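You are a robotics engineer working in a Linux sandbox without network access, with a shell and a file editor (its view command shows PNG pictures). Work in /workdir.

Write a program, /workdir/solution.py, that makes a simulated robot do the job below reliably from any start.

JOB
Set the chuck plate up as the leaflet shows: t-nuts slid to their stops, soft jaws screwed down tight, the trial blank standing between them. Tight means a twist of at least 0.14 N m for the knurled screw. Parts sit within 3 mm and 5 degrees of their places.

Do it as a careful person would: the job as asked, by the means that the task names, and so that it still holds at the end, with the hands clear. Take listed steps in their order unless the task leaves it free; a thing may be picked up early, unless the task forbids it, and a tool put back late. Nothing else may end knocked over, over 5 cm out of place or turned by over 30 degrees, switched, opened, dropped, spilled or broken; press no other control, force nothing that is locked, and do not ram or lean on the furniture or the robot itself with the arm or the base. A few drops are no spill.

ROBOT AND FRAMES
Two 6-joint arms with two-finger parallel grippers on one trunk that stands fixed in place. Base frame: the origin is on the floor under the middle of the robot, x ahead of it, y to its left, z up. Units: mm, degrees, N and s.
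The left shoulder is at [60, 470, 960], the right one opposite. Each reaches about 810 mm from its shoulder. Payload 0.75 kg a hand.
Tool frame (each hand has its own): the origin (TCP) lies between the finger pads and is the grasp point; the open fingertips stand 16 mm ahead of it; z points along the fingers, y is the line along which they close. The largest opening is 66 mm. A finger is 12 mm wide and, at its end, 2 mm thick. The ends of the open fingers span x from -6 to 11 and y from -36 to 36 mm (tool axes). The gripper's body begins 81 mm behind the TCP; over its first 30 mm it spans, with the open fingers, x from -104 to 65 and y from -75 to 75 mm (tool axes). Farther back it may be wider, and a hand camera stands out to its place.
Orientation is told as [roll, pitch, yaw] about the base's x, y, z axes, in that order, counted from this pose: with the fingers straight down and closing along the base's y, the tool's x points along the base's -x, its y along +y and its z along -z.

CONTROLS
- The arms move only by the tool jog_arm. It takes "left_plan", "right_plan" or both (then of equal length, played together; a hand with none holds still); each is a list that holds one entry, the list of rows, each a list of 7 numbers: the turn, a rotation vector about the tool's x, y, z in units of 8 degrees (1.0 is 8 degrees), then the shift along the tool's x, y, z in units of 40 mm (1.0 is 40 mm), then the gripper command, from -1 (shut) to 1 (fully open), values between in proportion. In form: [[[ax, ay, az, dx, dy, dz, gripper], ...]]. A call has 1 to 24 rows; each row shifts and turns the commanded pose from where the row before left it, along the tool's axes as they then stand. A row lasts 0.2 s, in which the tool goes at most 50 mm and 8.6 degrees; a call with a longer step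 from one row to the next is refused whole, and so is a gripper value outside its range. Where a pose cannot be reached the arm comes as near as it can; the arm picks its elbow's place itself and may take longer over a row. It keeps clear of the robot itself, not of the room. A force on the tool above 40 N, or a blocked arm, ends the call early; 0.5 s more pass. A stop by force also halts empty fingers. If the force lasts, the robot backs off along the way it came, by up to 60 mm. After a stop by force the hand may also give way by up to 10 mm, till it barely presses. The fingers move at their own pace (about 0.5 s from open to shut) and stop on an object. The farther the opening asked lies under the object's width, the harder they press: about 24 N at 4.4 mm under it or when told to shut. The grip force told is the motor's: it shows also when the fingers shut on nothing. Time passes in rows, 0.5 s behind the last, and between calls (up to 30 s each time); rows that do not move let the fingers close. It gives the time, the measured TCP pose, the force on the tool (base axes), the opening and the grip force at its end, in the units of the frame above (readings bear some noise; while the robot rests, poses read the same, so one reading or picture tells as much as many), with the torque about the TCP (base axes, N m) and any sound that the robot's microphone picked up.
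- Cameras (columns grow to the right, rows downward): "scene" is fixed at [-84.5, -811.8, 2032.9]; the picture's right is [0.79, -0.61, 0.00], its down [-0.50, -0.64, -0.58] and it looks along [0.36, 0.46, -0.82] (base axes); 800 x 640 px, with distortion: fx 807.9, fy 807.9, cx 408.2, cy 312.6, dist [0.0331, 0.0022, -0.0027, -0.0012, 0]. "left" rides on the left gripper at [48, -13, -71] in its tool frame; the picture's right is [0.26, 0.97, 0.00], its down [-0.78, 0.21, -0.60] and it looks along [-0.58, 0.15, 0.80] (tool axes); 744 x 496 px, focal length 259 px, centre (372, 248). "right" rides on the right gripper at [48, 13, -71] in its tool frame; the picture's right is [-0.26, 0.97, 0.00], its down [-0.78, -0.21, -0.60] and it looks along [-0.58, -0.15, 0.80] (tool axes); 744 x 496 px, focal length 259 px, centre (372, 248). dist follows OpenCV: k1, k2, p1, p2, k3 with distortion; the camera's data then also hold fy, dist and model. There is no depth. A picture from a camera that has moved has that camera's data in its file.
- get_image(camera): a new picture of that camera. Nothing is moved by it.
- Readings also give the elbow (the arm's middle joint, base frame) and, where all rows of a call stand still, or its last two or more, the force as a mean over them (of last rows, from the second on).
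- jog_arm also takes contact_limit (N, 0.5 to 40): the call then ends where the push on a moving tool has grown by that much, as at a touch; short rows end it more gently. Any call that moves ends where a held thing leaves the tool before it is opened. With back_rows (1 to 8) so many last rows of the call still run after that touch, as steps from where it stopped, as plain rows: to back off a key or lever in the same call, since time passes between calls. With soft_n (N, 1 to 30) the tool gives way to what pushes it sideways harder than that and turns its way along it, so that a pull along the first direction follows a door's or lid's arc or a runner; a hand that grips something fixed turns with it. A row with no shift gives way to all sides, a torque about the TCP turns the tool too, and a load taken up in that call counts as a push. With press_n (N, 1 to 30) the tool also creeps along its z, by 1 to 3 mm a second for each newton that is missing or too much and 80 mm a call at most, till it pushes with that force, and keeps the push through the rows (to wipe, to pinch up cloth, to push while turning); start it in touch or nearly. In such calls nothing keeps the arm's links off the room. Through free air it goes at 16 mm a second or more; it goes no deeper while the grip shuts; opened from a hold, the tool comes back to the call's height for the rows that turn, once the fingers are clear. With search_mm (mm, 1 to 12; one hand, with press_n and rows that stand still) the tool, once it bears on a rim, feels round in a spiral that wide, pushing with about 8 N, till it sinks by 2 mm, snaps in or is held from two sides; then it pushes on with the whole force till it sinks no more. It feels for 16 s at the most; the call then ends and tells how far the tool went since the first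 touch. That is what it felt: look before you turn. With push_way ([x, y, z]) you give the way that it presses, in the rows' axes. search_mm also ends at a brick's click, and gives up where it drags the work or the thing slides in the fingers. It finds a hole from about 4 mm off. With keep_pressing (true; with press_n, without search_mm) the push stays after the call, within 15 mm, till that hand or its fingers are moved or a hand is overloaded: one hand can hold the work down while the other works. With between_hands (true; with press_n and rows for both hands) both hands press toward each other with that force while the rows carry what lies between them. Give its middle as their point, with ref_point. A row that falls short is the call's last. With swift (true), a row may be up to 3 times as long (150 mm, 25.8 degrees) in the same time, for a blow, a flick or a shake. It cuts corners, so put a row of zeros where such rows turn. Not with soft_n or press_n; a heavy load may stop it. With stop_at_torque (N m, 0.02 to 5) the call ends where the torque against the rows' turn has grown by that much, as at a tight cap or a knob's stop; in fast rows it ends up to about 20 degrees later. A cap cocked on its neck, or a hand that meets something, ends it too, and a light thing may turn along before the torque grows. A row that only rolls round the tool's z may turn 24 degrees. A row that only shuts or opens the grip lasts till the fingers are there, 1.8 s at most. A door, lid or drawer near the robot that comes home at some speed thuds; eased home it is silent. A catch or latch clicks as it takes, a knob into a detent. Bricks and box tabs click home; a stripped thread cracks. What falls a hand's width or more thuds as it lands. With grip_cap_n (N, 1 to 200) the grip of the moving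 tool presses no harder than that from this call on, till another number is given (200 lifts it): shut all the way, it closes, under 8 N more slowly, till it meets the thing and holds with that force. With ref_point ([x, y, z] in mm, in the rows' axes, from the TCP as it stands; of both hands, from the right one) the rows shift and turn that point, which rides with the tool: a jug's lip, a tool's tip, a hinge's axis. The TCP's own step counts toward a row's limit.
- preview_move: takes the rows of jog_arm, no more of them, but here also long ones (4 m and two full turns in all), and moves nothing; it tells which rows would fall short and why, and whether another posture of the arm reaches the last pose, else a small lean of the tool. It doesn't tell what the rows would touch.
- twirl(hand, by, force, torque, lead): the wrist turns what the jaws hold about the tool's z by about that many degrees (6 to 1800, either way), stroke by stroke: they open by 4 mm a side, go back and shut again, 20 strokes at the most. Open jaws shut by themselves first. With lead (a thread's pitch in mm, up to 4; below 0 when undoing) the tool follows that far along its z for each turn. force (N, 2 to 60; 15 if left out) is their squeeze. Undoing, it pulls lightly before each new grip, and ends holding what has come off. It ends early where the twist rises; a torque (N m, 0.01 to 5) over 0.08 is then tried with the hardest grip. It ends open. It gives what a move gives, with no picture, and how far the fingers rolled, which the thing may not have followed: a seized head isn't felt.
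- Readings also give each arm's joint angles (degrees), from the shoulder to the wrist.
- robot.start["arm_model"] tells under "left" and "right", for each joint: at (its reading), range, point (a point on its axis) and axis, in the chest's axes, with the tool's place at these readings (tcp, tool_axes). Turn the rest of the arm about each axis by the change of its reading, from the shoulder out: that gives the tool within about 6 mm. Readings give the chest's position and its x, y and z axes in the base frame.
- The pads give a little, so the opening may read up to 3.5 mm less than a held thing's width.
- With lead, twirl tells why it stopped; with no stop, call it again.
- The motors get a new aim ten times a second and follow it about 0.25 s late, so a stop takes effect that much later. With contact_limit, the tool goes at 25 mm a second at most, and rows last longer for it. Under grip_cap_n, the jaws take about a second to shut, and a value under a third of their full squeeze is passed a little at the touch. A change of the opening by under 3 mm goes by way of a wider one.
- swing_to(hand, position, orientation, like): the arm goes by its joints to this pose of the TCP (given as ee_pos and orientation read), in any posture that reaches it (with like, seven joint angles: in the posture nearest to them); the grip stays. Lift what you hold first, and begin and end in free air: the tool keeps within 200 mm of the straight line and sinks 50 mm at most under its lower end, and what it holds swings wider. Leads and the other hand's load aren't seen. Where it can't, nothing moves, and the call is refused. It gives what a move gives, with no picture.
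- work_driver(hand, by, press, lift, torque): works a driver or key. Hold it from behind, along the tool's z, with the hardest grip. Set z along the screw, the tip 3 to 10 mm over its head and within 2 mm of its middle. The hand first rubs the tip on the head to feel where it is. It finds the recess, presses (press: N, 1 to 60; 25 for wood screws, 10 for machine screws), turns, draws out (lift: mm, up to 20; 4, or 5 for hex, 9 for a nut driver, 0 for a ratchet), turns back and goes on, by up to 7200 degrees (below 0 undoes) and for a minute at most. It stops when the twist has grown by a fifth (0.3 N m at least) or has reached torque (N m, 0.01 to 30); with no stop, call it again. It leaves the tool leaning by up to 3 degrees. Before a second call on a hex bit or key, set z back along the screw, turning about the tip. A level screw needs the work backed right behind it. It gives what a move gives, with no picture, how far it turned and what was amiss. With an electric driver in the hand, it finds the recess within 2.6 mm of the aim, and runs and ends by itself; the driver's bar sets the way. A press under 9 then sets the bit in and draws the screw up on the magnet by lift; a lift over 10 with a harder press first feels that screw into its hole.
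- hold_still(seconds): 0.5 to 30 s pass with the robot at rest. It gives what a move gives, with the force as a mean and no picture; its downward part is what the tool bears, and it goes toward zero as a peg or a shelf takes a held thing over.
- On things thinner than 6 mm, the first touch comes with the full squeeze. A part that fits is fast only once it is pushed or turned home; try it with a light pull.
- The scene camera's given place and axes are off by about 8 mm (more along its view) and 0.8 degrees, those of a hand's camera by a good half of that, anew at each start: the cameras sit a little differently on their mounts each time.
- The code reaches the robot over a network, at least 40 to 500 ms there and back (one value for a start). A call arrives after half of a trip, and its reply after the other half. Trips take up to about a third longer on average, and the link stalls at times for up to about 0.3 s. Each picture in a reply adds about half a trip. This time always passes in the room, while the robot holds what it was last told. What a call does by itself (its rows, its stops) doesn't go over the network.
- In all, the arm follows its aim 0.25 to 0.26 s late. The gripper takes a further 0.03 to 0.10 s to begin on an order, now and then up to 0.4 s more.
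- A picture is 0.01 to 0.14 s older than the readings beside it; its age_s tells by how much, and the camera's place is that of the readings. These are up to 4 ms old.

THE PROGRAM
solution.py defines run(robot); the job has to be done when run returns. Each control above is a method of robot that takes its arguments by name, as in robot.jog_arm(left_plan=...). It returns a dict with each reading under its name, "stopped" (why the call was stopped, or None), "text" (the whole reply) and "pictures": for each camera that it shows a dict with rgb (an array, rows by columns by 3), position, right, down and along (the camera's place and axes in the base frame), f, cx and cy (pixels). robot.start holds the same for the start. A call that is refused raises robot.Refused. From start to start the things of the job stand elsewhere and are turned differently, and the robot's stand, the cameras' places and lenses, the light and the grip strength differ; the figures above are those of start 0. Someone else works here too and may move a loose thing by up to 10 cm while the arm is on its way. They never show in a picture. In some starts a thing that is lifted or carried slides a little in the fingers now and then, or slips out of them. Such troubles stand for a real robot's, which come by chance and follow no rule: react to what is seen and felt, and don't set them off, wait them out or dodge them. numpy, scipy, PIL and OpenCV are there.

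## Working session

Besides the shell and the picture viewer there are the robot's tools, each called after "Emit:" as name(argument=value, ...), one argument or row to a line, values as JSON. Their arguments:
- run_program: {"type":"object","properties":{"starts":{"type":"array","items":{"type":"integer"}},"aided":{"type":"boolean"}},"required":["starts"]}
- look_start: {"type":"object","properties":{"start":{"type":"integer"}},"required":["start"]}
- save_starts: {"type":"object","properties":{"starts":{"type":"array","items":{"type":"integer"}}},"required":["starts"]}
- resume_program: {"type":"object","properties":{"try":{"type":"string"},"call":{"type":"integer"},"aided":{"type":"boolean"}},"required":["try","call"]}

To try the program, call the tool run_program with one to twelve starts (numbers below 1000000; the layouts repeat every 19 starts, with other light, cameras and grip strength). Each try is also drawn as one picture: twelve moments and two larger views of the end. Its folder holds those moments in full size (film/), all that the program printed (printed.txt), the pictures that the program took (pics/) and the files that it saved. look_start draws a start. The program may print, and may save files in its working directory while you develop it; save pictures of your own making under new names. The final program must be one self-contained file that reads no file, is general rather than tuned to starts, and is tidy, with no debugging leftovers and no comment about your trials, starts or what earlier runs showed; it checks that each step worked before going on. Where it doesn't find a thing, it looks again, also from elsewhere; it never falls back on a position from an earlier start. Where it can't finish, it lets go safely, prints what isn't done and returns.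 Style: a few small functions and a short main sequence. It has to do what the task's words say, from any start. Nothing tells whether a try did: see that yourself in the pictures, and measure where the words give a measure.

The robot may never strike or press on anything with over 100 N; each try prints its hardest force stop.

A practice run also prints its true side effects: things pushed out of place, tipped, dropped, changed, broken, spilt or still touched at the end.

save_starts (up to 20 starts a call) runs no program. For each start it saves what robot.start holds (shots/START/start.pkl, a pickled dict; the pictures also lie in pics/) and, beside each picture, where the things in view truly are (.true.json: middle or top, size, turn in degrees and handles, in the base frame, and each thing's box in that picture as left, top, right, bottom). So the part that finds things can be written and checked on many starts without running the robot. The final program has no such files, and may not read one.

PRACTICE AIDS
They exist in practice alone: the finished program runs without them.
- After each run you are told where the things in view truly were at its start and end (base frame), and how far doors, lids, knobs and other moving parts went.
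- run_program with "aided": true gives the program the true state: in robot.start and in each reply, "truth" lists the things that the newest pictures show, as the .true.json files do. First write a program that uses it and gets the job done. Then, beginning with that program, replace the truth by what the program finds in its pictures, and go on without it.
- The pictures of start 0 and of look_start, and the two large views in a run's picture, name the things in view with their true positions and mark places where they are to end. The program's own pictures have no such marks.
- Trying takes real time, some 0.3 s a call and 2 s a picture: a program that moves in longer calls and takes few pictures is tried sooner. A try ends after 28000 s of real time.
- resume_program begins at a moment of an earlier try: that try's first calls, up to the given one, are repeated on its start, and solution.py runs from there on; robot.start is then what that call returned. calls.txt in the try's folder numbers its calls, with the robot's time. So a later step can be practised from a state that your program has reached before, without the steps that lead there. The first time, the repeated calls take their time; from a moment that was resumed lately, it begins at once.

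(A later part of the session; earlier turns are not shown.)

```bash
cd /workdir; cat src/g_handling.py src/h_plate.py
```

```text
# ---------------------------------------------------------------- handling loose parts

def hand_points(opening):
    """Points on the fingers, the camera and the gripper's body, in the tool frame."""
    camera = list(itertools.product((30, 52, 74), (-35, 0, 35), (-55, -80)))
    body = list(itertools.product(np.linspace(-104, 65, 7), np.linspace(-75, 75, 7), (-81,)))
    return np.vstack([finger_shape(opening).edges[::4, 0], camera, body])


def way_round(bench, start, end, radius):
    """Points from start to end, round the plate where a straight line would cross it."""
    line, middle = np.linspace(start, end, int(np.linalg.norm(end - start) / 20) + 2), bench.plate.pose[:2, 3]
    a, b = (start - middle) @ (1, 1j), (end - middle) @ (1, 1j)
    if min(abs(a), abs(b)) < PLATE_RADIUS - 50 or np.linalg.norm(line - middle, axis=1).min() > min(abs(a), abs(b), radius) - 5:
        return line
    angles = np.angle(a) + np.linspace(0, 1, len(line) + 4) * np.angle(b / a)
    arc = np.linspace(max(abs(a), radius), max(abs(b), radius), len(angles))[:, None] * np.c_[np.cos(angles), np.sin(angles)]
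    return np.vstack([np.linspace(start, middle + arc[0], int(max(radius - abs(a), 0) / 20) + 1, endpoint=False), middle + arc,
                      np.linspace(end, middle + arc[-1], int(max(radius - abs(b), 0) / 20) + 1, endpoint=False)[::-1]])


def carry(bench, arm, goal):
    """Take the held part to a pose of the tool, low over the mat and no higher than the things on the way demand."""
    arm.resync()
    start, end, kind = arm.q, arm.model.joints_for(goal), arm.thing.kind
    points = np.vstack([hand_points(arm.gap), apply(arm.hold, kind.shape.edges[::3, 0])])
    way, poses = [arm.pose[:2, 3], goal[:2, 3]], []
    way = way_round(bench, *way, PLATE_RADIUS + kind.radius + 20) if apart(arm.pose, goal) > 150 else np.linspace(*way, 6)
    for share, place in zip(np.linspace(0, 1, len(way)), way):
        pose = arm.model.hand(start + share * (end - start))
        pose[:2, 3] = place
        pose[2, 3] += TABLE + 14 - arm.lowest(pose)
        pose = drawn_in(arm, pose)
        while bench.room(apply(pose, points)) < 11:
            pose = drawn_in(arm, shift(z=5) @ pose)
        poses.append(pose)
    heights = maximum_filter1d([pose[2, 3] for pose in poses], 5)
    heights[-1] = max(heights[-1], goal[2, 3])
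    poses = [drawn_in(arm, shift(z=height - pose[2, 3]) @ pose) for height, pose in zip(heights, poses)]
    if poses[0][2, 3] > arm.pose[2, 3] + 4:
        arm.move(poses[0], step=14)
    arm.move(*poses[1:], step=26)
    if poses[-1][2, 3] > goal[2, 3] + 2:
        arm.move(goal, step=14)


def go(bench, arm, goal):
    park(bench.other(arm))
    if arm.thing:
        carry(bench, arm, goal)
    else:
        way = np.linspace(arm.pose[:2, 3], goal[:2, 3], 30)
        tops = [thing.top() for thing in bench.things()
                if np.linalg.norm(way - thing.pose[:2, 3], axis=1).min() < thing.kind.radius + 120]
        arm.travel(goal, max(tops + [RAIL]) + 14)


def grips(kind):
    """Ways to hold a part: the lean, and the tool's pose in the part's frame."""
    for lean in (0,) if kind is SCREW else (0, 8, -8, 16, -16, 24, -24, 32):
        for heading in range(0, 360, 180 if kind.period else 15):
            ahead = kind.depth / 2 * np.tan(np.radians(lean)) - (2.5 if kind is SCREW else 0)
            middle = shift(-3 if kind is JAW else 0)
            yield lean, middle @ turn(z=heading) @ tool_pose(ahead, 0, kind.height - kind.depth, 0, lean)


def opening_for(kind):
    return min(kind.width + 16, 66)


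def best_grip(bench, arm, thing, suits):
    """The merit and the tool's pose in the part's frame for the best grip that suits what comes next."""
    points, best = hand_points(opening_for(thing.kind)), (-np.inf, None)
    for lean, grip in grips(thing.kind):
        pose = thing.pose @ grip
        merit = -abs(lean) * (2 + thing.kind.weight) / 24 - (lean < 0) - abs(wrap(yaw_of(pose @ DOWN) - heading_to(arm, pose))) / 120
        if merit > best[0] and arm.reaches(pose) and arm.reaches(shift(z=30) @ pose):
            merit += min(bench.room(apply(pose, points), thing) - 7, 0)
            if merit > best[0] and suits(grip):
                best = merit, grip
    return best


def find_again(bench, arm, thing):
    """Measure a loose part in a new picture, wherever it may have been put; gives how far it was off."""
    view, kind = arm.view(), thing.kind
    others = [each for each in bench.loose if each is not thing]
    found = [pose for pose, score in find_parts(arm.camera, view, kind, thing.pose, 135, kind.hidden)
             if score > 0.66 and apart(pose, bench.plate.pose) > PLATE_RADIUS
             and all(apart(pose, each.pose) > min(20, apart(pose, thing.pose)) for each in others)]
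    if not found:
        return None
    before, pose = thing.pose, min(found, key=lambda each: apart(each, thing.pose))
    yaw = yaw_of(before) + (wrap(yaw_of(pose) - yaw_of(before), kind.period) if kind.period else 0)
    thing.pose = flat(*pose[:2, 3], kind.base, yaw)
    track_part(arm, view, thing, thing.pose, kind.hidden)
    _say('found',kind.name,thing.pose[:3,3],'%.1f'%yaw_of(thing.pose),'off %.1f %.1f'%(apart(before, thing.pose),wrap(yaw_of(thing.pose) - yaw_of(before))))
    return apart(before, thing.pose) + abs(wrap(yaw_of(thing.pose) - yaw_of(before))) / 3


def pick(bench, arm, thing, suits):
    """Take a loose part up with a grip that suits; tells whether that worked."""
    kind, close = thing.kind, False
    arm.grip(66)
    for _ in range(6):
        grip = best_grip(bench, arm, thing, suits)[1]
        if grip is None:
            return False
        hover = shift(z=kind.depth + 10) @ thing.pose @ grip
        go(bench, arm, hover if close else drawn_in(arm, shift(z=45) @ hover))
        off = find_again(bench, arm, thing)
        if off is None and not close:
            bench.loose.remove(thing)
            return False
        if close and off is not None and off < 4:
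            break
        close = off is not None and off < 25
    else:
        return False
    arm.grip(opening_for(kind))
    arm.settle(shift(z=kind.depth + 4) @ thing.pose @ grip, 1.2)
    arm.settle(thing.pose @ grip)
    _say('at grip',untwist(inverse(thing.pose @ grip)@arm.pose))
    arm.grip(0)
    _say('gap',arm.gap)
    if abs(arm.gap - kind.width) > 4:
        release(arm, 66)
        return False
    hold = inverse(arm.pose) @ thing.pose
    if track_part(arm, arm.view(), thing, arm.pose @ shift(y=-hold[1, 3]) @ hold, kind.hidden):
        _say('gripped',untwist(inverse(arm.pose) @ thing.pose@inverse(hold)))
    arm.thing, arm.hold = thing, inverse(arm.pose) @ thing.pose
    bench.loose.remove(thing)
    arm.move(drawn_in(arm, shift(z=32 if kind is SCREW else 14) @ arm.pose), step=8)
    return True


def release(arm, opening=None):
    """Stop pressing, let go and draw the fingers up clear of the part."""
    pose = arm.pose
    arm.move(pose)
    opening, arm.thing = opening or opening_for(arm.thing.kind), None
    arm.grip(opening)
    arm.move(shift(z=14) @ pose, drawn_in(arm, shift(z=32) @ pose), step=10)


def recover(bench):
    """After a stop: enter a part that was lost as lying under the hand, and lift the hand clear."""
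    for arm in bench.left, bench.right:
        if arm.has_lost():
            thing, arm.thing = arm.thing, None
            pose = arm.pose @ arm.hold
            _say('DROPPED',thing.kind.name,pose[:3,3])
            thing.pose = flat(*pose[:2, 3], thing.kind.base, yaw_of(pose))
            bench.loose.append(thing)
            for _ in range(3):
                try:
                    arm.move(drawn_in(arm, shift(z=25) @ arm.pose))
                    break
                except Stopped:
                    pass
            arm.grip(66); arm.travel(drawn_in(arm, shift(z=50) @ arm.pose)); arm.view()
            _say([(t['name'],t['centre'],t.get('tilt')) for t in _R.truth if t['name'].endswith(thing.kind.name)])


def free_spots(bench, radius, arms, keep_out=()):
    """Places on the mat with room for a part, the handiest for the given arms first."""
    spots, edges = bench.cells()[::3, ::3].reshape(-1, 2), bench.table().equations
    room = -(spots @ edges[:, :2].T + edges[:, 2]).max(1)
    for thing in [*bench.things(), *mouths(bench.plate.pose), *keep_out]:
        room = np.minimum(room, np.linalg.norm(spots - thing.pose[:2, 3], axis=1) - thing.kind.radius)
    away = np.max([np.linalg.norm(spots - arm.shoulder[:2, 3], axis=1) for arm in arms], axis=0)
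    cost = (away - 530).clip(0) + 3 * (radius + 30 - room).clip(0) + np.linalg.norm(spots - arms[0].pose[:2, 3], axis=1) / 10
    order = np.argsort(cost)
    return spots[order][room[order] > radius + 6][:60]


def choose_spot(bench, arm, suits, keep_out):
    """A pose on the mat for the held part from which the left hand can take it on."""
    kind, grip = arm.thing.kind, inverse(arm.hold)
    points = hand_points(opening_for(kind))
    for x, y in free_spots(bench, kind.radius, (arm, bench.left), keep_out):
        for yaw in sorted(range(-180, 180, 20), key=abs):
            pose = flat(x, y, TABLE, yaw_of(arm.pose @ arm.hold) + yaw)
            if (arm.reaches(pose @ grip) and arm.reaches(shift(z=30) @ pose @ grip)
                    and bench.room(apply(pose @ grip, points)) > 8
                    and best_grip(bench, bench.left, Thing(kind, pose), suits)[0] > -4.5):
                return pose
    raise Trouble(f"there is no place to put the {kind.name}")


def put_down(bench, arm, suits, keep_out=()):
    """Stand the held part on a free place of the mat."""
    thing = arm.thing
    for _ in range(4):
        pose = choose_spot(bench, arm, suits, keep_out)
        above = shift(z=30) @ pose @ inverse(arm.hold)
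        go(bench, arm, drawn_in(arm, above))
        seen, bare = bench.mat_in(arm.view(), arm.camera)
        near = bench.within(pose, thing.kind.radius + 5)
        _say('spot',pose[:3,3],'%.0f'%yaw_of(pose),(seen & near).sum(),(seen & ~bare & near).sum())
        if (seen & ~bare & near).sum() < 25:
            break
        bench.blocks.append(Thing(BLOCK, pose))
    arm.move(shift(z=8) @ pose @ inverse(arm.hold), step=16)
    arm.move(shift(z=-4) @ pose @ inverse(arm.hold), step=3)
    _say('down',(arm.pose@arm.hold)[:3,3]-pose[:3,3])
    release(arm)
    thing.pose = pose
    bench.loose.append(thing)


def relay(bench, thing, suits, keep_out=()):
    """Move a loose part to where the left hand can take it as needed."""
    arm = max(bench.left, bench.right,
              key=lambda each: best_grip(bench, each, thing, lambda grip: True)[0] + each.side / 2)
    if pick(bench, arm, thing, lambda grip: True):
        put_down(bench, arm, suits, keep_out)


def fetch(bench, kind, suits):
    """Get a part of a kind into the left hand."""
    arm = bench.left
    for _ in range(8):
        things = [thing for thing in bench.loose if thing.kind is kind]
        if not things:
            survey(bench, min(bench.left, bench.right, key=lambda each: each.surveys))
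            continue
        merits = [best_grip(bench, arm, thing, suits)[0] for thing in things]
        if max(merits) < -6:
            relay(bench, min(things, key=lambda thing: apart(thing.pose, arm.shoulder)), suits)
        elif pick(bench, arm, things[np.argmax(merits)], suits):
            return
    raise Trouble(f"no {kind.name} could be taken up")


# ---------------------------------------------------------------- bringing the plate within reach

RAIL_GRIP = 80, 15      # where the fingers take a rail, in the frame of its slot
GYRATION = 92.0         # how far from its middle the plate's friction acts


def plate_lookouts(bench, arm, pose):
    """Poses near the given one from which the camera sees the plate's rings, the best first."""
    rings, options = apply(bench.plate.pose, RINGS), []
    blockers = [(finger_shape(arm.gap), np.eye(4))] + ([(arm.thing.kind.shape, arm.hold)] if arm.thing else [])
    tops = [thing.top() for thing in bench.fitted.values()]
    pose = shift(z=max(max(tops + [RAIL]) + 12 - arm.lowest(pose), 0)) @ pose
    for offset in itertools.product(range(-160, 161, 40), range(-160, 161, 40), (0, 30)):
        there = shift(*offset) @ pose
        if arm.overreach(there) > 0:
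            continue
        camera = there @ arm.model.mount()
        local = apply(inverse(camera), rings)
        sharp = (abs(local[:, :2]) < local[:, 2:] * (1.35, 0.9)).all(1) & (np.linalg.norm(local, axis=1) < 230)
        sharp &= unit(camera[:3, 3] - rings)[:, 2] > 0.55
        for shape, at in ([(shape, there @ at) for shape, at in blockers]
                          + [(thing.kind.shape, thing.pose) for thing in bench.fitted.values()]):
            sharp &= ~shape.hides(apply(inverse(at), rings), (inverse(at) @ camera)[:3, 3])
        over_work = arm.thing is not None and apart(there, bench.plate.pose) < PLATE_RADIUS + 10
        options.append((sharp.sum() - np.linalg.norm(offset) / 45 - over_work, there))
    options.sort(key=lambda each: -each[0])
    return [there for _, there in options]


def measure_plate(bench, arm, pose, limit=15):
    """Measure the plate from near a pose of the tool, and the fitted parts with it."""
    tried = []
    for there in plate_lookouts(bench, arm, pose):
        if len(tried) < 5 and all(np.linalg.norm(there - each) > 45 for each in tried):
            tried.append(there)
            go(bench, arm, there)
            view, before = arm.view(), bench.plate.pose
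            for thing in bench.fitted.values():
                view.cover(thing.kind.shape, inverse(arm.camera) @ thing.pose)
            if track_plate(arm, view, bench.plate, limit * len(tried)):
                for thing in bench.fitted.values():
                    thing.pose = bench.plate.pose @ inverse(before) @ thing.pose
                _say('plate',untwist(inverse(before)@bench.plate.pose)[[0,1,5]],'tries',len(tried),'from',(there-pose)[:3,3],bench.plate.pose[:2,3],'%.1f'%yaw_of(bench.plate.pose),[(t['centre'][:2],t['yaw']) for t in _R.truth if 'plate' in t['name']])
                return
    raise Trouble("the plate could not be measured")


def dragged(plate, point, step):
    """The plate's pose after a point on it has been dragged by a short step."""
    lever = (point - plate[:3, 3]) * LEVEL
    angle = np.degrees(np.cross(lever, step)[2] / (GYRATION ** 2 + lever @ lever))
    return shift(*point + step * LEVEL) @ turn(z=angle) @ shift(*-point) @ plate


def pull_on(arm, plate, grip, aside):
    """The direction of a pull that is this angle off the line to the shoulder, and the plate's pose 5 mm on."""
    point = (plate @ grip @ TIPS)[:3, 3]
    way = apply(turn(z=aside), unit((arm.shoulder[:3, 3] - point) * LEVEL))
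    lever = (point - plate[:3, 3]) * LEVEL
    return way, dragged(plate, point, 5 * (way + np.cross(np.cross(lever, way), lever) / GYRATION ** 2))


def rail_grip(arm, plate, number):
    """The tool's pose in the plate's frame on a slot's nearer rail, leaning only as far as reach demands."""
    slot = plate @ turn(z=120 * number)
    side = np.sign((inverse(slot) @ arm.shoulder)[1, 3])
    spot = slot @ shift(RAIL_GRIP[0], side * RAIL_GRIP[1])
    away = heading_to(arm, spot)
    lean = np.degrees(np.arcsin(np.clip((apart(spot, arm.shoulder) + 6 - REACH) / 215, 0, 1)))
    pose = flat(*spot[:2, 3], FACE + 3 + 0.22 * lean, away) @ turn(y=-lean) @ turn(z=wrap(yaw_of(spot) - away, 180))
    return inverse(plate) @ pose @ DOWN @ inverse(TIPS), lean


def farthest_seat(arm, plate):
    return max((plate @ turn(z=120 * number) @ shift(SEAT) for number in range(3)), key=lambda seat: apart(seat, arm.shoulder))


def in_the_way(things, plate):
    """The things too close to the plate at a pose."""
    return {thing for thing in things if apart(thing.pose, plate) < PLATE_RADIUS + 9 + thing.kind.radius}


def in_front(things, plate):
    """The things too close to the mouths of its slots."""
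    return {thing for thing in things for mouth in mouths(plate)
            if apart(thing.pose, mouth.pose) < mouth.kind.radius + thing.kind.radius}


def pulls_from(bench, plate):
    """The pulls on a rail that the plate allows at a pose: cost, slot, angle aside and the poses on the way."""
    edges = bench.table().equations
    for number, aside in itertools.product(range(3), (0, -17, 17)):
        grip, lean = rail_grip(bench.left, plate, number)
        poses = [plate]
        while lean < 30 and len(poses) < 24:
            way, after = pull_on(bench.left, poses[-1], grip, aside)
            inside = -(edges[:, :2] @ after[:2, 3] + edges[:, 2]).max()
            if abs(way @ (after @ turn(z=120 * number))[:3, 0]) > 0.64 or inside < 70 or in_the_way(bench.blocks, after):
                break
            poses = poses + [after]
            if len(poses) % 2 == 0:
                yield 1 + len(poses) / 30 + abs(aside) / 30 + (lean / 22) ** 3 + max(100 - inside, 0) / 30, number, aside, poses


def plan_pulls(bench):
    """The easiest row of pulls that brings the plate within reach, and the loose parts to be cleared for it."""
    arm = bench.left
    screws = [thing for thing in bench.loose if thing.kind is SCREW]
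    movable = [thing for thing in bench.loose if thing.kind is not SCREW]
    seat = farthest_seat(arm, bench.plate.pose)
    limit = apart(seat, arm.shoulder) - arm.overreach(tool_pose(*seat[:2, 3], 855, heading_to(arm, seat)))

    def excess(plate):
        return apart(farthest_seat(arm, plate), arm.shoulder) - limit

    plans, finished = [(0.0, [], bench.plate.pose, set())], []
    for _ in range(6):
        longer = []
        for cost, pulls, plate, cleared in plans:
            if excess(plate) < (-9 if pulls else -2) and not in_front(screws, plate):
                cleared = cleared | in_front(movable, plate)
                finished.append((cost + len(cleared), pulls, cleared))
                continue
            for more, number, aside, poses in pulls_from(bench, plate):
                swept = set().union(*(in_the_way(movable, pose) for pose in poses[1::2]))
                longer.append((cost + more, pulls + [(number, aside, poses)], poses[-1], cleared | swept))
        plans = sorted(longer, key=lambda plan: plan[0] + len(plan[3]) + max(excess(plan[2]) + 9, 0) / 25)[:25]
    if not finished:
        raise Trouble("there is no way to bring the plate within reach")
    return min(finished, key=lambda plan: plan[0])[1:]


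def pull_plate(bench, number, aside, distance):
    """Take a rail and draw the plate along, with no more force than it needs."""
    arm, plate = bench.left, bench.plate
    measure_plate(bench, arm, shift(z=40) @ plate.pose @ rail_grip(arm, plate.pose, number)[0])
    grip, start, force = rail_grip(arm, plate.pose, number)[0], plate.pose, 16.0
    arm.grip(27)
    go(bench, arm, drawn_in(arm, shift(z=30) @ start @ grip))
    arm.settle(shift(z=19) @ start @ grip, 1.2)
    arm.settle(start @ grip, 1.5)
    arm.grip(0)
    _say('rail gap',arm.gap,untwist(inverse(start@grip)@arm.pose),'lean',rail_grip(arm, plate.pose, number)[1])
    arm.watched, crept = None, 0.0
    while 9 < arm.gap < 25 and apart(plate.pose, start) < distance - 2 and force < 30 and crept < 4.5:
        way, after = pull_on(arm, plate.pose, grip, aside)
        arm.move(after @ grip, step=6, force=force * way + (0, 0, -4 - 1.5 * max(crept, 0)))
        crept = (arm.pose - start @ grip)[2, 3]
        before, point = plate.pose, (plate.pose @ grip @ TIPS)[:3, 3]
        plate.pose = dragged(before, point, (arm.pose @ TIPS)[:3, 3] - point)
        force += np.clip(4 - apart(plate.pose, before), -2, 3)
        _say('pull %.1f next F %.0f gap %.1f z %.1f'%(apart(plate.pose,start),force,arm.gap,(arm.pose@TIPS)[2,3]),arm.force,untwist(inverse(plate.pose@grip)@arm.pose)[3:])
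    release(arm, 27)
    arm.grip(66)


def bring_plate_near(bench):
    """Slide the plate until the left hand stands upright over all three screws, clearing its way first."""
    arm = bench.left
    for _ in range(16):
        pulls, cleared = plan_pulls(bench)
        _say('PLAN',[(n,a,p[-1][:2,3].round()) for n,a,p in pulls],[(t.kind.name,t.pose[:2,3].round()) for t in cleared])
        if cleared:
            nearest = min(cleared, key=lambda thing: apart(thing.pose, bench.plate.pose))
            way = [Thing(PLATE, pose) for _, _, poses in pulls for pose in poses]
            relay(bench, nearest, lambda grip: True, way + (mouths(way[-1].pose) if way else []))
        elif pulls:
            number, aside, poses = pulls[0]
            pull_plate(bench, number, aside, apart(poses[0], poses[-1]))
            measure_plate(bench, arm, tool_pose(*bench.plate.pose[:2, 3], 830, heading_to(arm, bench.plate.pose), 10), 35)
        else:
            return
    raise Trouble("the plate could not be brought within reach")
```

```bash
cd /workdir; cat src/i_fitting.py; cat dev/dbg.py dev/mk.sh dev/n.sh dev/ed.py dev/lib.py dev/show.py dev/calls.py dev/jt.py
```

```text
# ---------------------------------------------------------------- fitting the parts

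def seat(bench, kind, number):
    """Where a part belongs."""
    if kind is BLANK:
        return bench.slot(0, 0, RAIL)
    return bench.slot(number, SEAT, {NUT: FACE, JAW: RAIL, SCREW: RAIL + JAW.height - 29}[kind])


def entry(bench, kind, number):
    """Where a part is lined up before it goes to its seat."""
    if kind is NUT:
        return bench.slot(number, MOUTH, FACE + 4)
    return shift(z={JAW: 16, SCREW: 33, BLANK: 38}[kind]) @ seat(bench, kind, number)


def best_turn(bench, kind, number, grip):
    """The handiest of the turns about its own axis with which a part held so can go to its seat."""
    arm, options = bench.left, []
    for angle in range(0, 360, kind.period or 15):
        poses = [place(bench, kind, number) @ turn(z=angle) @ grip for place in (entry, seat)]
        if all(arm.reaches(pose) for pose in poses):
            cost = abs(arm.model.joints_for(poses[0])[5]) + 4 * max(arm.overreach(poses[0]) + 30, 0)
            options.append((cost, angle))
    return turn(z=min(options)[1]) if options else None


def feed(arm, start, way, length, guided=0, press=(0, 0, 0)):
    """Feed the held part from a pose along a direction, in short steps until it is guided.

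    Where it catches it is moved round in circles; a screw, which would tilt, is lifted and set on anew.
    """
    def tool(distance, aside=0):
        return shift(*(way * distance + aside)) @ start @ inverse(arm.hold)

    def progress():
        return (arm.pose @ arm.hold - start)[:3, 3] @ way

    across, catches, force = np.linalg.svd(way[None])[2][1:], 0, 0.0
    while catches < 4:
        before = progress()
        target = min(before + (3.5 if before < guided else 8), length + 2)
        arm.move(tool(target), step=3, force=force * way + press)
        _say('feed %.1f of %.1f (%.1f) F %.1f'%(progress(),target,length,force),(arm.pose@arm.hold-start)[:3,3]-way*progress(),arm.force)
        if progress() > length - 2.5:
            return True
        if progress() > before + 1.2:
            continue
        if force < (1 if way[2] else 6):
            force += 2.0
            continue
        catches, force, target = catches + 1, 0.0 if way[2] else 2.0, progress()
        if arm.thing.kind is SCREW and target < guided:
            arm.settle(tool(target - 2.5), 0.6)
        else:
            ring = circle(0.8 + catches, 10) @ across
            arm.move(*[tool(target + 2.5, aside) for aside in ring], tool(target + 2.5), step=4, force=force * way)
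    return False


def line_up(bench, kind, number):
    """Bring the held part to where it enters; gives that pose of the part."""
    arm = bench.left
    spin = best_turn(bench, kind, number, inverse(arm.hold))
    if spin is None:
        raise Trouble(f"the {kind.name} is held so that it cannot reach its place")
    measure_plate(bench, arm, entry(bench, kind, number) @ spin @ inverse(arm.hold))
    start = entry(bench, kind, number) @ spin
    go(bench, arm, drawn_in(arm, shift(z=10) @ start @ inverse(arm.hold)))
    if kind is SCREW:
        jaw = bench.fitted[JAW, number]
        pose, score = fit_pose(arm.view(), JAW.shape, inverse(arm.camera) @ jaw.pose, (2, 1, 0.3, 0.2, 0.2, 1))
        _say('jaw',untwist(inverse(jaw.pose)@arm.camera@pose),score)
        if score > 0.6:
            start[:2, 3] = (arm.camera @ pose)[:2, 3]
    arm.settle(start @ inverse(arm.hold))
    _say('lined up',(arm.pose@arm.hold-start)[:3,3])
    return start


def nudge_inward(bench, number):
    """Push what the left hand grips along its slot until the nut is at its stop."""
    arm, inward = bench.left, -bench.slot(number)[:3, 0]
    for _ in range(4):
        before = arm.pose
        arm.move(shift(*2 * inward) @ before, step=1, force=6 * inward)
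        _say('nudge',(arm.pose - before)[:3, 3] @ inward,arm.force)
        if (arm.pose - before)[:3, 3] @ inward < 1.5:
            break


def slide_nut(bench, number, start):
    """Set the nut on the plate's face and slide it into its slot; if it sticks, draw it out again."""
    arm, inward = bench.left, -bench.slot(number)[:3, 0]
    start = shift(*2 * inward + (0, 0, -4)) @ start
    arm.move(shift(z=-2) @ start @ inverse(arm.hold), step=2)
    if feed(arm, shift(z=-1.5) @ start, inward, 16, 7):
        inside = arm.pose @ arm.hold
        if feed(arm, inside, inward, (bench.slot(number) - inside)[:3, 3] @ inward):
            return True
    inside = arm.pose @ arm.hold
    if not feed(arm, inside, -inward, (inside - start)[:3, 3] @ inward + 5):
        raise Trouble("the t-nut is stuck in its slot")
    return False


def lower(bench, kind, number, start):
    depth = (start - seat(bench, kind, number))[2, 3] - (7 if kind is SCREW else 0)
    return feed(bench.left, start, np.array([0, 0, -1.0]), depth, 9)


def grip_head(bench, number, roll):
    """Grip a fitted screw's head anew, with the wrist rolled to the given angle."""
    arm, screw = bench.left, bench.fitted[SCREW, number].pose

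    def at_head(lift):
        height = seat(bench, SCREW, number)[2, 3] + SCREW.height - 6.5 + TIPS[2, 3] + lift
        return flat(*screw[:2, 3], height, yaw_of(arm.pose @ DOWN)) @ DOWN @ shift(-1.2)
    arm.grip(opening_for(SCREW))
    arm.resync()
    arm.move(at_head(7), step=8)
    arm.roll(roll - arm.q[5])
    arm.settle(at_head(0), 1.2)
    arm.grip(0)
    if abs(arm.gap - SCREW.width) > 3.5:
        raise Trouble("the fingers missed the screw's head")


def run_in(bench, number):
    """One stroke on a screw; tells whether it met resistance."""
    arm = bench.left
    grip_head(bench, number, -155)
    arm.move(shift(z=-1) @ arm.pose)
    try:
        arm.roll(310, 13.5, stop_at_torque=0.1)
    except Stopped:
        return True
    finally:
        _say('stroke q5 %.0f'%arm.q[5],arm.torque,arm.gap,(arm.pose@TIPS-bench.fitted[SCREW,number].pose)[:3,3]-(0,0,29),arm.reply['stopped'])
    return False


def wring(bench, number):
    """Turn a screw slowly until the pads slip on its head; gives the twist that it has borne."""
    arm = bench.left
    grip_head(bench, number, -70)
    start, torques = arm.pose, []
    while len(torques) < 14 and apart(arm.pose, start) < 3 and sum(torque > TIGHT for torque in torques) < 5:
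        arm.roll(10, 5.5)
        torques.append(arm.torque)
    _R.get_image(camera='left')
    _say('wring',torques,(arm.pose-start)[:3,3],[(t['centre'],t['yaw']) for t in _R.truth if 'knurled' in t['name'] and np.hypot(*(t['centre'][:2]-start[:2,3]))<30])
    return np.mean(sorted(torques)[-3:]) - 0.03


def tighten(bench, number):
    """Screw a jaw down, with its nut at the stop."""
    arm = bench.left
    for _ in range(10):
        if run_in(bench, number):
            arm.roll(-70, 12)
            nudge_inward(bench, number)
            arm.move(arm.pose)
            bench.fitted[SCREW, number].pose[:2, 3] = seat(bench, SCREW, number)[:2, 3]
            twists = [wring(bench, number) for _ in range(2)]
            if max(twists) >= TIGHT:
                return True
    return False


def inspect(bench, kind, number):
    """Whether a picture shows the part at its seat."""
    arm = bench.left
    view, pose = arm.view(), seat(bench, kind, number)
    for (other, _), thing in bench.fitted.items():
        if thing.top() > pose[2, 3] + kind.height + 2:
            view.cover(other.shape, inverse(arm.camera) @ thing.pose)
    above = {NUT: RAIL, JAW: RAIL - 1}.get(kind, RAIL + JAW.height) - pose[2, 3]
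    seen, score = fit_pose(view, kind.shape, inverse(arm.camera) @ pose, (2, 2, 1.5, 1, 1, 2), reaches=(7, 4, 3, 2, 2), above=above)
    off = untwist(inverse(pose) @ arm.camera @ seen)
    _say('INSPECT',kind.name,off,'%.2f'%score)
    return score > 0.55 and np.linalg.norm(off[:3]) < 2.5


def fit(bench, kind, number):
    arm = bench.left
    for _ in range(8):
        try:
            if not arm.thing:
                fetch(bench, kind, lambda grip: best_turn(bench, kind, number, grip) is not None)
            start = line_up(bench, kind, number)
            done = slide_nut(bench, number, start) if kind is NUT else lower(bench, kind, number, start)
            if done:
                break
            _say('NOT IN')
            arm.move(start @ inverse(arm.hold), step=6)
        except Stopped as e:
            _say('STOP',e)
            recover(bench)
    else: raise Trouble('no fit')
    if kind in (NUT, JAW):
        nudge_inward(bench, number)
    _say('FIT',kind.name,number,done)
    thing = arm.thing
    thing.pose = seat(bench, kind, number)
    bench.fitted[kind, number] = thing
    if kind is SCREW:
        thing.pose[:2, 3] = start[:2, 3]
        arm.move(arm.pose); arm.thing=None
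        _say('TIGHT',tighten(bench, number))
    release(arm, opening_for(kind))
    inspect(bench, kind, number)


def run(robot):
    bench = Bench(robot)
    survey(bench, bench.left)
    survey(bench, bench.right)
    for t in bench.things(): _say(t.kind.name,t.pose[:3,3],'%.0f'%yaw_of(t.pose))
    bring_plate_near(bench)
    for kind in NUT, JAW, SCREW:
        for number in range(3):
            fit(bench, kind, number)
    fit(bench, BLANK, 0)
    park(bench.left)


# ======== development wrapper ========
import pickle as _pk, traceback as _tb, time as _time
_LOG=[]; _TRUTH={}
class _Rec:
    def __init__(s,r): s.r=r; s.start=r.start; s.Refused=r.Refused; s.n=0; s.t=0; s.npic=0; s.truth=r.start.get('truth',[]); s.last=r.start
    def __getattr__(s,k):
        f=getattr(s.r,k)
        def call(**kw):
            rep=f(**kw); s.n+=1; s.t=rep.get('time',s.t)
            d=dict(rep)
            if d.get('pictures'):
                s.npic+=1
                d['pictures']={c:{**p,'rgb':cv2.imencode('.png',p['rgb'])[1].tobytes()} for c,p in d['pictures'].items()}
                s.truth=rep.get('truth',[])
            else: s.last=rep
            _LOG.append((k,kw,d)); return rep
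        return call
def _say(*a):
    _OUT.append('[%d %.0fs] '%(_R.n,_R.t)+' '.join(str(x) for x in a))
_OUT=[]
_run=run
def run(robot):
    global _R
    np.set_printoptions(suppress=True,linewidth=200,precision=2)
    _R=_Rec(robot)
    try: _run(_R)
    except Exception: _OUT.append(_tb.format_exc()); print(_tb.format_exc()[-600:])
    _pk.dump((dict(robot.start),_LOG),open('log.pkl','wb')); open('notes.txt','w').write('\n'.join(_OUT)+'\n')
#!/bin/bash
cd /workdir; cat src/*.py "$@" dev/dbg.py > solution.py; python3 -m py_compile solution.py
#!/bin/bash
# notes of a run, filtered: n.sh RUN [egrep -v pattern] [from-call]
awk -v from=${3:-0} '{n=substr($1,2)+0; if ($0 ~ /^\[/ && n>=from) print}' /workdir/runs/$1/notes.txt | egrep -v "${2:-xxxx}" | cut -c1-${W:-170} | sed 's/  */ /g'
def sub(p,a,b):
    p='/workdir/src/'+p; s=open(p).read(); assert s.count(a)==1,(p,s.count(a),a); open(p,'w').write(s.replace(a,b))
def between(p,a,b,new):
    p='/workdir/src/'+p; s=open(p).read(); i=s.index(a); j=s.index(b,i+1) if b else len(s); open(p,'w').write(s[:i]+new+s[j:])
import pickle,sys,glob,time,json
sys.path.insert(0,'/workdir/dev'); from mont import mont; from crop import crop
for f in sorted(glob.glob('/workdir/src/*.py')): exec(compile(open(f).read(),f,'exec'))
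np.set_printoptions(suppress=True,linewidth=200,precision=2)
def draw(rgb,view,items,box=None,k=3,gamma=.6):
    if box is None:
        uv=np.vstack([view.pixels(apply(T,s.corners)) for s,T in items]); c=(uv.min(0)+uv.max(0))/2; r=max(45,(uv.max(0)-uv.min(0)).max()/2+8)
        box=[int(max(0,c[0]-r)),int(max(0,c[1]-r)),int(min(744,c[0]+r)),int(min(496,c[1]+r))]; k=400/(2*r)
    im=np.ascontiguousarray(crop(rgb[...,::-1],*box,k,gamma,0))
    for s,T in items:
        P=s.outline(inverse(T)[:3,3])[0]; X=apply(T,P); ok=view.shows(X)
        for p,o in zip(view.pixels(X),ok): cv2.circle(im,tuple(((p-box[:2]+.5)*k).astype(int).tolist()),1,(0,0,255) if o else (255,128,0),-1)
    return im
def _say(*a): print(*a)
import pickle,sys,cv2,numpy as np
sys.path.insert(0,'/workdir/dev'); from mont import mont
st,L=pickle.load(open(f'/workdir/runs/{sys.argv[1]}/log.pkl','rb'))
sel=eval(sys.argv[2]); sc=float(sys.argv[3]); cols=int(sys.argv[4]); box=eval(sys.argv[5]) if len(sys.argv)>5 else (0,0,744,496); ims=[]
for i,(k,kw,rep) in enumerate(L,1):
    if i in sel and rep.get('pictures'):
        p=list(rep['pictures'].values())[0]; im=cv2.imdecode(np.frombuffer(p['rgb'],np.uint8),1)[box[1]:box[3],box[0]:box[2],::-1]; im=(255*(im/255.)**.7).astype(np.uint8).copy()
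        im=cv2.resize(im,None,fx=sc,fy=sc,interpolation=cv2.INTER_CUBIC if sc>1 else cv2.INTER_AREA); cv2.putText(im,str(i),(4,18),0,.6,(0,255,255),2); ims.append(im)
mont(ims,cols,'/workdir/v/m.jpg')
import pickle,sys,numpy as np
st,L=pickle.load(open(f'/workdir/runs/{sys.argv[1]}/log.pkl','rb')); h=sys.argv[4] if len(sys.argv)>4 else 'left'
for i,(k,kw,r) in enumerate(L,1):
    if int(sys.argv[2])<=i<=int(sys.argv[3]):
        if k=='get_image': print(i,'pic'); continue
        pl=kw.get(h+'_plan'); n=len(pl[0]) if pl else 0
        print(i,k[:5],n,'%.1f'%r['time'],r[h+'_ee_pos'],r[h+'_orientation'],'F',r[h+'_wrist_force'],'T',r[h+'_torque'],r[h+'_finger_gap'],r[h+'_grasp_force'],(r['stopped'] or '')[:70],r.get('sound','') )
from lib import *
run,a,b=sys.argv[1],int(sys.argv[2]),int(sys.argv[3]); h=sys.argv[4] if len(sys.argv)>4 else 'left'
sh=shift(60,470 if h=='left' else -470,960)
def pose(p,o):
    t=shift(*p); t[:3,:3]=Rotation.from_euler('xyz',o,degrees=True).as_matrix(); return inverse(sh)@t@DOWN
st,L=pickle.load(open(f'/workdir/runs/{run}/log.pkl','rb')); aim=None
for i,(k,kw,r) in enumerate(L,1):
    if k=='swing_to' and kw['hand']==h: aim=pose(kw['position'],kw['orientation']); continue
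    if k!='jog_arm' or h+'_plan' not in kw or aim is None: continue
    for row in kw[h+'_plan'][0]:
        row=np.array(row); aim=aim@shift(*row[3:6]*40)@turn(*row[:3]*8)
    p=pose(r[h+'_ee_pos'],r[h+'_orientation'])
    if a<=i<=b: print(i,'q',joints(p),'aim-q',joints(aim)-joints(p),'d',(aim-p)[:3,3],r[h+'_wrist_force'],r['text'][:150] if len(sys.argv)>5 else '')
    if r['stopped']: aim=p
```

```bash
cd /workdir/dev; W=200 ./n.sh 019_start16 'xxxx' 40 | head -70; python3 calls.py 019_start16 84 110; ls ../runs/019_start16 ../runs/019_start16/film
```

```text
[46 89s] track 1.00 1.00 3.2
[48 93s] track 1.00 1.00 0.4
[50 98s] track 1.00 1.00 0.5
[50 98s] plate [428.44 104.26 766. ] 15
[50 98s] screw [415.62 381.83 744.5 ] -0
[50 98s] screw [419.63 332.44 744.5 ] 0
[50 98s] t-nut [330.26 280.64 740. ] 18
[50 98s] t-nut [392.53 506.6 740. ] 2
[50 98s] screw [424.45 282.18 744.5 ] -0
[50 98s] t-nut [323.22 436.45 740. ] 25
[50 98s] soft jaw [436.46 -89.46 740. ] -18
[50 98s] soft jaw [ 299.9 -276.01 740. ] 157
[50 98s] soft jaw [ 286.64 -182.91 740. ] -173
[50 98s] blank [ 547.23 -138.62 740. ] -0
[50 98s] block [415.62 381.83 740. ] 0
[50 98s] block [419.63 332.44 740. ] 0
[50 98s] block [424.45 282.18 740. ] 0
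[50 98s] PLAN [] []
[53 115s] found t-nut [392.11 506.67 740. ] 1.9 off 0.4 -0.1
[55 117s] track 0.91 0.00 0.0
[55 117s] found t-nut [432.31 474.57 740. ] -4.0 off 51.4 -6.0
[58 121s] track 0.89 0.89 0.2
[58 121s] found t-nut [431.51 474.43 740. ] -4.1 off 0.8 -0.0
[60 124s] track 0.94 0.93 0.7
[60 124s] found t-nut [431.05 474.21 740. ] -4.0 off 0.5 0.1
[63 130s] at grip [-0.72 0.28 -0.67 -0.01 -0.21 0.12]
[64 131s] gap 17.6
[65 131s] track 0.92 0.92 3.7
[65 131s] gripped [-0.6 0.36 -0.35 -0.06 -0.14 0.03]
[68 140s] hold t-nut [ 0.44 0.06 0.22 -0.12 0.43 0.02] 0.54 [ 0.2 0.02 3.26 -0.36 -0.29 0.07] 0.91
[68 140s] plate [ 0.9 -1.3 -0.03] tries 1 from [-40. -40. 24.] [429.65 103.24] 15.4 [([441.0, 106.0], -104.0)]
[75 151s] lined up [1.01 0.06 0.17]
[77 155s] feed 2.7 of 3.3 (16.0) F 0.0 [-0.17 0.61 2.24] [ 6.4 -4.4 -3. ]
[78 156s] feed 4.5 of 6.2 (16.0) F 0.0 [-0.19 0.68 1.65] [ 4.4 -1.8 -3.6]
[79 158s] feed 4.9 of 8.0 (16.0) F 0.0 [-0.26 0.96 1.82] [ 7.9 -4.8 -3. ]
[80 160s] feed 7.1 of 8.4 (16.0) F 2.0 [-0.23 0.82 4.11] [-0.3 2. -5.4]
[81 162s] feed 7.3 of 15.1 (16.0) F 2.0 [-0.19 0.69 4.64] [11.9 -4.6 -3.7]
[82 164s] feed 10.8 of 15.3 (16.0) F 4.0 [ 0.18 -0.65 3.08] [10.7 -2.4 8. ]
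[83 165s] feed 11.5 of 18.0 (16.0) F 4.0 [ 0.1 -0.37 3.73] [11.6 -3.6 -5.6]
[84 167s] feed 11.9 of 18.0 (16.0) F 6.0 [ 0.1 -0.36 3.55] [7.4 0.5 0.9]
[86 172s] feed 11.3 of 18.0 (16.0) F 2.0 [-0.01 0.03 3.66] [11.3 -5.9 -2.2]
[87 174s] feed 11.6 of 18.0 (16.0) F 4.0 [ 0.05 -0.2 3.22] [ 9.5 -0.8 3.7]
[88 176s] feed 11.8 of 18.0 (16.0) F 6.0 [ 0.02 -0.08 3.23] [3.4 4.1 1.4]
[90 182s] feed 11.5 of 18.0 (16.0) F 2.0 [ 0.01 -0.03 3.33] [13. -6.1 -3.2]
[91 183s] feed 11.8 of 18.0 (16.0) F 4.0 [ 0.04 -0.15 3.07] [2.9 3. 1.8]
[92 185s] feed 11.8 of 18.0 (16.0) F 6.0 [ 0.09 -0.34 2.93] [12.1 -3. 8.3]
[94 191s] feed 11.6 of 18.0 (16.0) F 2.0 [ 0.04 -0.13 2.88] [11.3 -5.3 -3.3]
[95 193s] feed 12.1 of 18.0 (16.0) F 4.0 [ 0.02 -0.06 3.16] [12.8 -5.4 -2.8]
[96 194s] feed 12.2 of 18.0 (16.0) F 6.0 [ 0.07 -0.27 2.79] [ 8. -0.1 5.3]
[98 200s] feed 7.7 of 8.0 (17.0) F 0.0 [ 0.22 -0.81 0.1 ] [-6. 3.2 -0.5]
[99 202s] feed 15.2 of 15.7 (17.0) F 0.0 [ 0.35 -1.27 0.1 ] [-4.1 2.8 -0.6]
[99 202s] NOT IN
[103 208s] hold t-nut [-0.06 -0.05 0.01 -0.13 -0.28 -0.07] 0.52 [ 0.82 -0.05 0.01 -0.34 -5.29 0.09] 0.91
[103 208s] track 1.00 1.00 2.5
[103 208s] plate [ 0.16 -0.09 -0.02] tries 1 from [-40. -40. 24.] [429.84 103.19] 15.3 [([441.0, 106.0], -104.0)]
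[104 211s] STOP the left arm: the part left the fingers
[104 211s] DROPPED t-nut [530.6 144.66 798.59]
[110 218s] [('t-nut', [611.0, 181.0, 751.0], 103), ('t-nut', [334.0, 438.0, 754.0], 0), ('t-nut', [342.0, 282.0, 754.0], 0)]
[112 223s] found t-nut [324.08 436.4 740. ] 25.4 off 0.9 0.4
[114 226s] track 0.94 0.94 0.1
[114 226s] found t-nut [324.01 436.34 740. ] 25.6 off 0.1 0.2
[122 238s] at grip [ 0.12 0.46 0.29 -0.07 -0.18 -0.24]
[123 240s] gap 17.6
[124 240s] track 0.93 0.93 0.2
[124 240s] gripped [ 0.09 0.56 -0.04 -0.11 -0.09 0.04]
[128 252s] hold t-nut [ 0.03 0.03 0.03 -0.16 -0.06 0.04] 0.90 [ 0.02 0.01 0.1 -0.34 -0.09 0.06] 0.91
[128 252s] plate [ 0.33 -0.11 0. ] tries 1 from [-40. -40. 24.] [430.18 103.17] 15.4 [([441.0, 106.0], -104.0)]
[131 259s] lined up [-0.28 0.31 0.65]
[133 262s] feed 2.4 of 2.9 (16.0) F 0.0 [-0.17 0.62 0.4 ] [ 6.3 -3.3 -2.6]
[134 264s] feed 4.8 of 5.9 (16.0) F 0.0 [ 0.13 -0.46 0.58] [ 6.4 -4.2 -2.7]
84 jog_a 4 167.1 [543.3, 128.3, 807.4] [-2.9, -3.1, 15.0] F [7.4, 0.5, 0.9] T [-0.07, -0.32, 0.08] 17.6 28.8  
85 jog_a 13 170.8 [544.1, 128.8, 807.0] [-2.6, -2.8, 14.7] F [-3.8, 5.7, 2.9] T [-0.01, 0.06, 0.01] 17.6 29.0  
86 jog_a 4 172.5 [543.8, 128.8, 807.5] [-2.8, -3.1, 14.9] F [11.3, -5.9, -2.2] T [0.17, -0.05, 0.01] 17.6 29.0  
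87 jog_a 4 174.3 [543.5, 128.6, 807.1] [-3.0, -3.2, 15.0] F [9.5, -0.8, 3.7] T [0.05, -0.12, 0.07] 17.6 28.7  
88 jog_a 4 176.1 [543.3, 128.6, 807.1] [-2.9, -3.2, 15.1] F [3.4, 4.1, 1.4] T [0.02, -0.16, 0.03] 17.6 29.0  
89 jog_a 13 179.8 [544.2, 128.4, 806.6] [-2.8, -2.9, 14.7] F [-0.4, 1.5, 0.3] T [0.2, -0.06, 0.05] 17.6 29.1  
90 jog_a 4 181.6 [543.6, 128.9, 807.2] [-3.1, -3.1, 15.1] F [13.0, -6.1, -3.2] T [0.16, -0.08, 0.1] 17.6 29.1  
91 jog_a 4 183.4 [543.5, 128.6, 806.9] [-2.9, -3.0, 15.1] F [2.9, 3.0, 1.8] T [-0.05, -0.11, 0.03] 17.6 28.7  
92 jog_a 4 185.2 [543.4, 128.5, 806.8] [-3.1, -3.1, 15.0] F [12.1, -3.0, 8.3] T [0.15, 0.07, 0.04] 17.6 29.1  
93 jog_a 14 189.0 [544.1, 128.4, 806.3] [-2.6, -2.8, 14.6] F [-2.2, 3.6, 0.6] T [-0.07, -0.06, -0.02] 17.6 29.0  
94 jog_a 4 190.8 [543.7, 128.6, 806.7] [-2.8, -3.0, 15.0] F [11.3, -5.3, -3.3] T [0.08, -0.06, 0.02] 17.6 28.6  
95 jog_a 4 192.6 [543.1, 128.5, 807.0] [-2.8, -3.1, 15.1] F [12.8, -5.4, -2.8] T [0.17, -0.07, 0.04] 17.6 29.2  
96 jog_a 4 194.3 [543.1, 128.2, 806.6] [-2.7, -3.0, 15.1] F [8.0, -0.1, 5.3] T [0.01, 0.0, 0.02] 17.6 29.4  
97 jog_a 14 198.2 [543.5, 128.1, 806.5] [-2.7, -2.8, 14.6] F [-0.9, 3.6, 0.7] T [-0.06, -0.12, -0.01] 17.6 29.5  
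98 jog_a 4 200.0 [550.9, 129.6, 806.7] [-3.0, -3.1, 14.6] F [-6.0, 3.2, -0.5] T [-0.04, -0.07, -0.02] 17.6 28.6  
99 jog_a 6 202.1 [558.3, 131.3, 806.7] [-3.0, -3.1, 14.6] F [-4.1, 2.8, -0.6] T [0.0, -0.04, -0.01] 17.6 28.7  
100 jog_a 3 203.7 [558.0, 132.0, 808.8] [-2.4, -2.6, 14.6] F [-5.1, 3.4, -1.5] T [-0.06, -0.05, -0.01] 17.6 28.5  
101 jog_a 3 205.6 [560.5, 131.1, 838.1] [-2.9, -3.1, 14.7] F [6.2, -4.4, -2.1] T [0.02, 0.06, 0.01] 17.6 29.6  
102 jog_a 6 207.8 [516.6, 90.7, 834.3] [-2.5, -2.4, 14.2] F [5.3, -4.1, -2.6] T [0.05, 0.04, 0.01] 17.6 28.9  
103 pic
104 jog_a 6 211.3 [544.9, 143.2, 837.2] [-2.8, 2.4, 14.5] F [4.8, -3.1, 0.0] T [0.04, 0.02, 0.01] 0.0 22.9  
105 jog_a 2 212.4 [545.1, 143.3, 840.5] [-3.0, 2.3, 14.5] F [-1.8, 0.8, -0.9] T [0.0, -0.02, -0.02] 0.0 22.7 stopped in row 1 (left hand): the held thing left the tool; the comman 
106 jog_a 2 213.8 [547.4, 141.8, 878.2] [-4.5, 1.0, 14.8] F [1.4, -1.3, -1.2] T [-0.03, -0.03, -0.03] 0.0 22.0  
107 jog_a 2 215.6 [548.9, 140.7, 890.3] [-5.0, 0.5, 14.7] F [2.2, -0.7, 0.0] T [0.03, 0.03, -0.01] 65.9 0.0  
108 swing 0 216.8 [547.1, 141.7, 883.1] [-4.4, 1.2, 14.7] F [-1.6, 0.6, 0.4] T [0.0, -0.05, -0.02] 65.9 0.2  
109 jog_a 4 218.5 [540.3, 147.1, 945.6] [-5.7, 0.0, 14.9] F [4.6, -3.0, 0.3] T [-0.01, 0.02, 0.0] 65.9 0.0  
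110 pic
../runs/019_start16:
calls.txt
film
film.png
log.pkl
notes.txt
pics
printed.txt
solution.py

../runs/019_start16/film:
00_0s.png
01_23s.png
02_64s.png
03_85s.png
04_120s.png
05_150s.png
06_176s.png
07_223s.png
08_277s.png
09_344s.png
10_455s.png
11_582s.png
```

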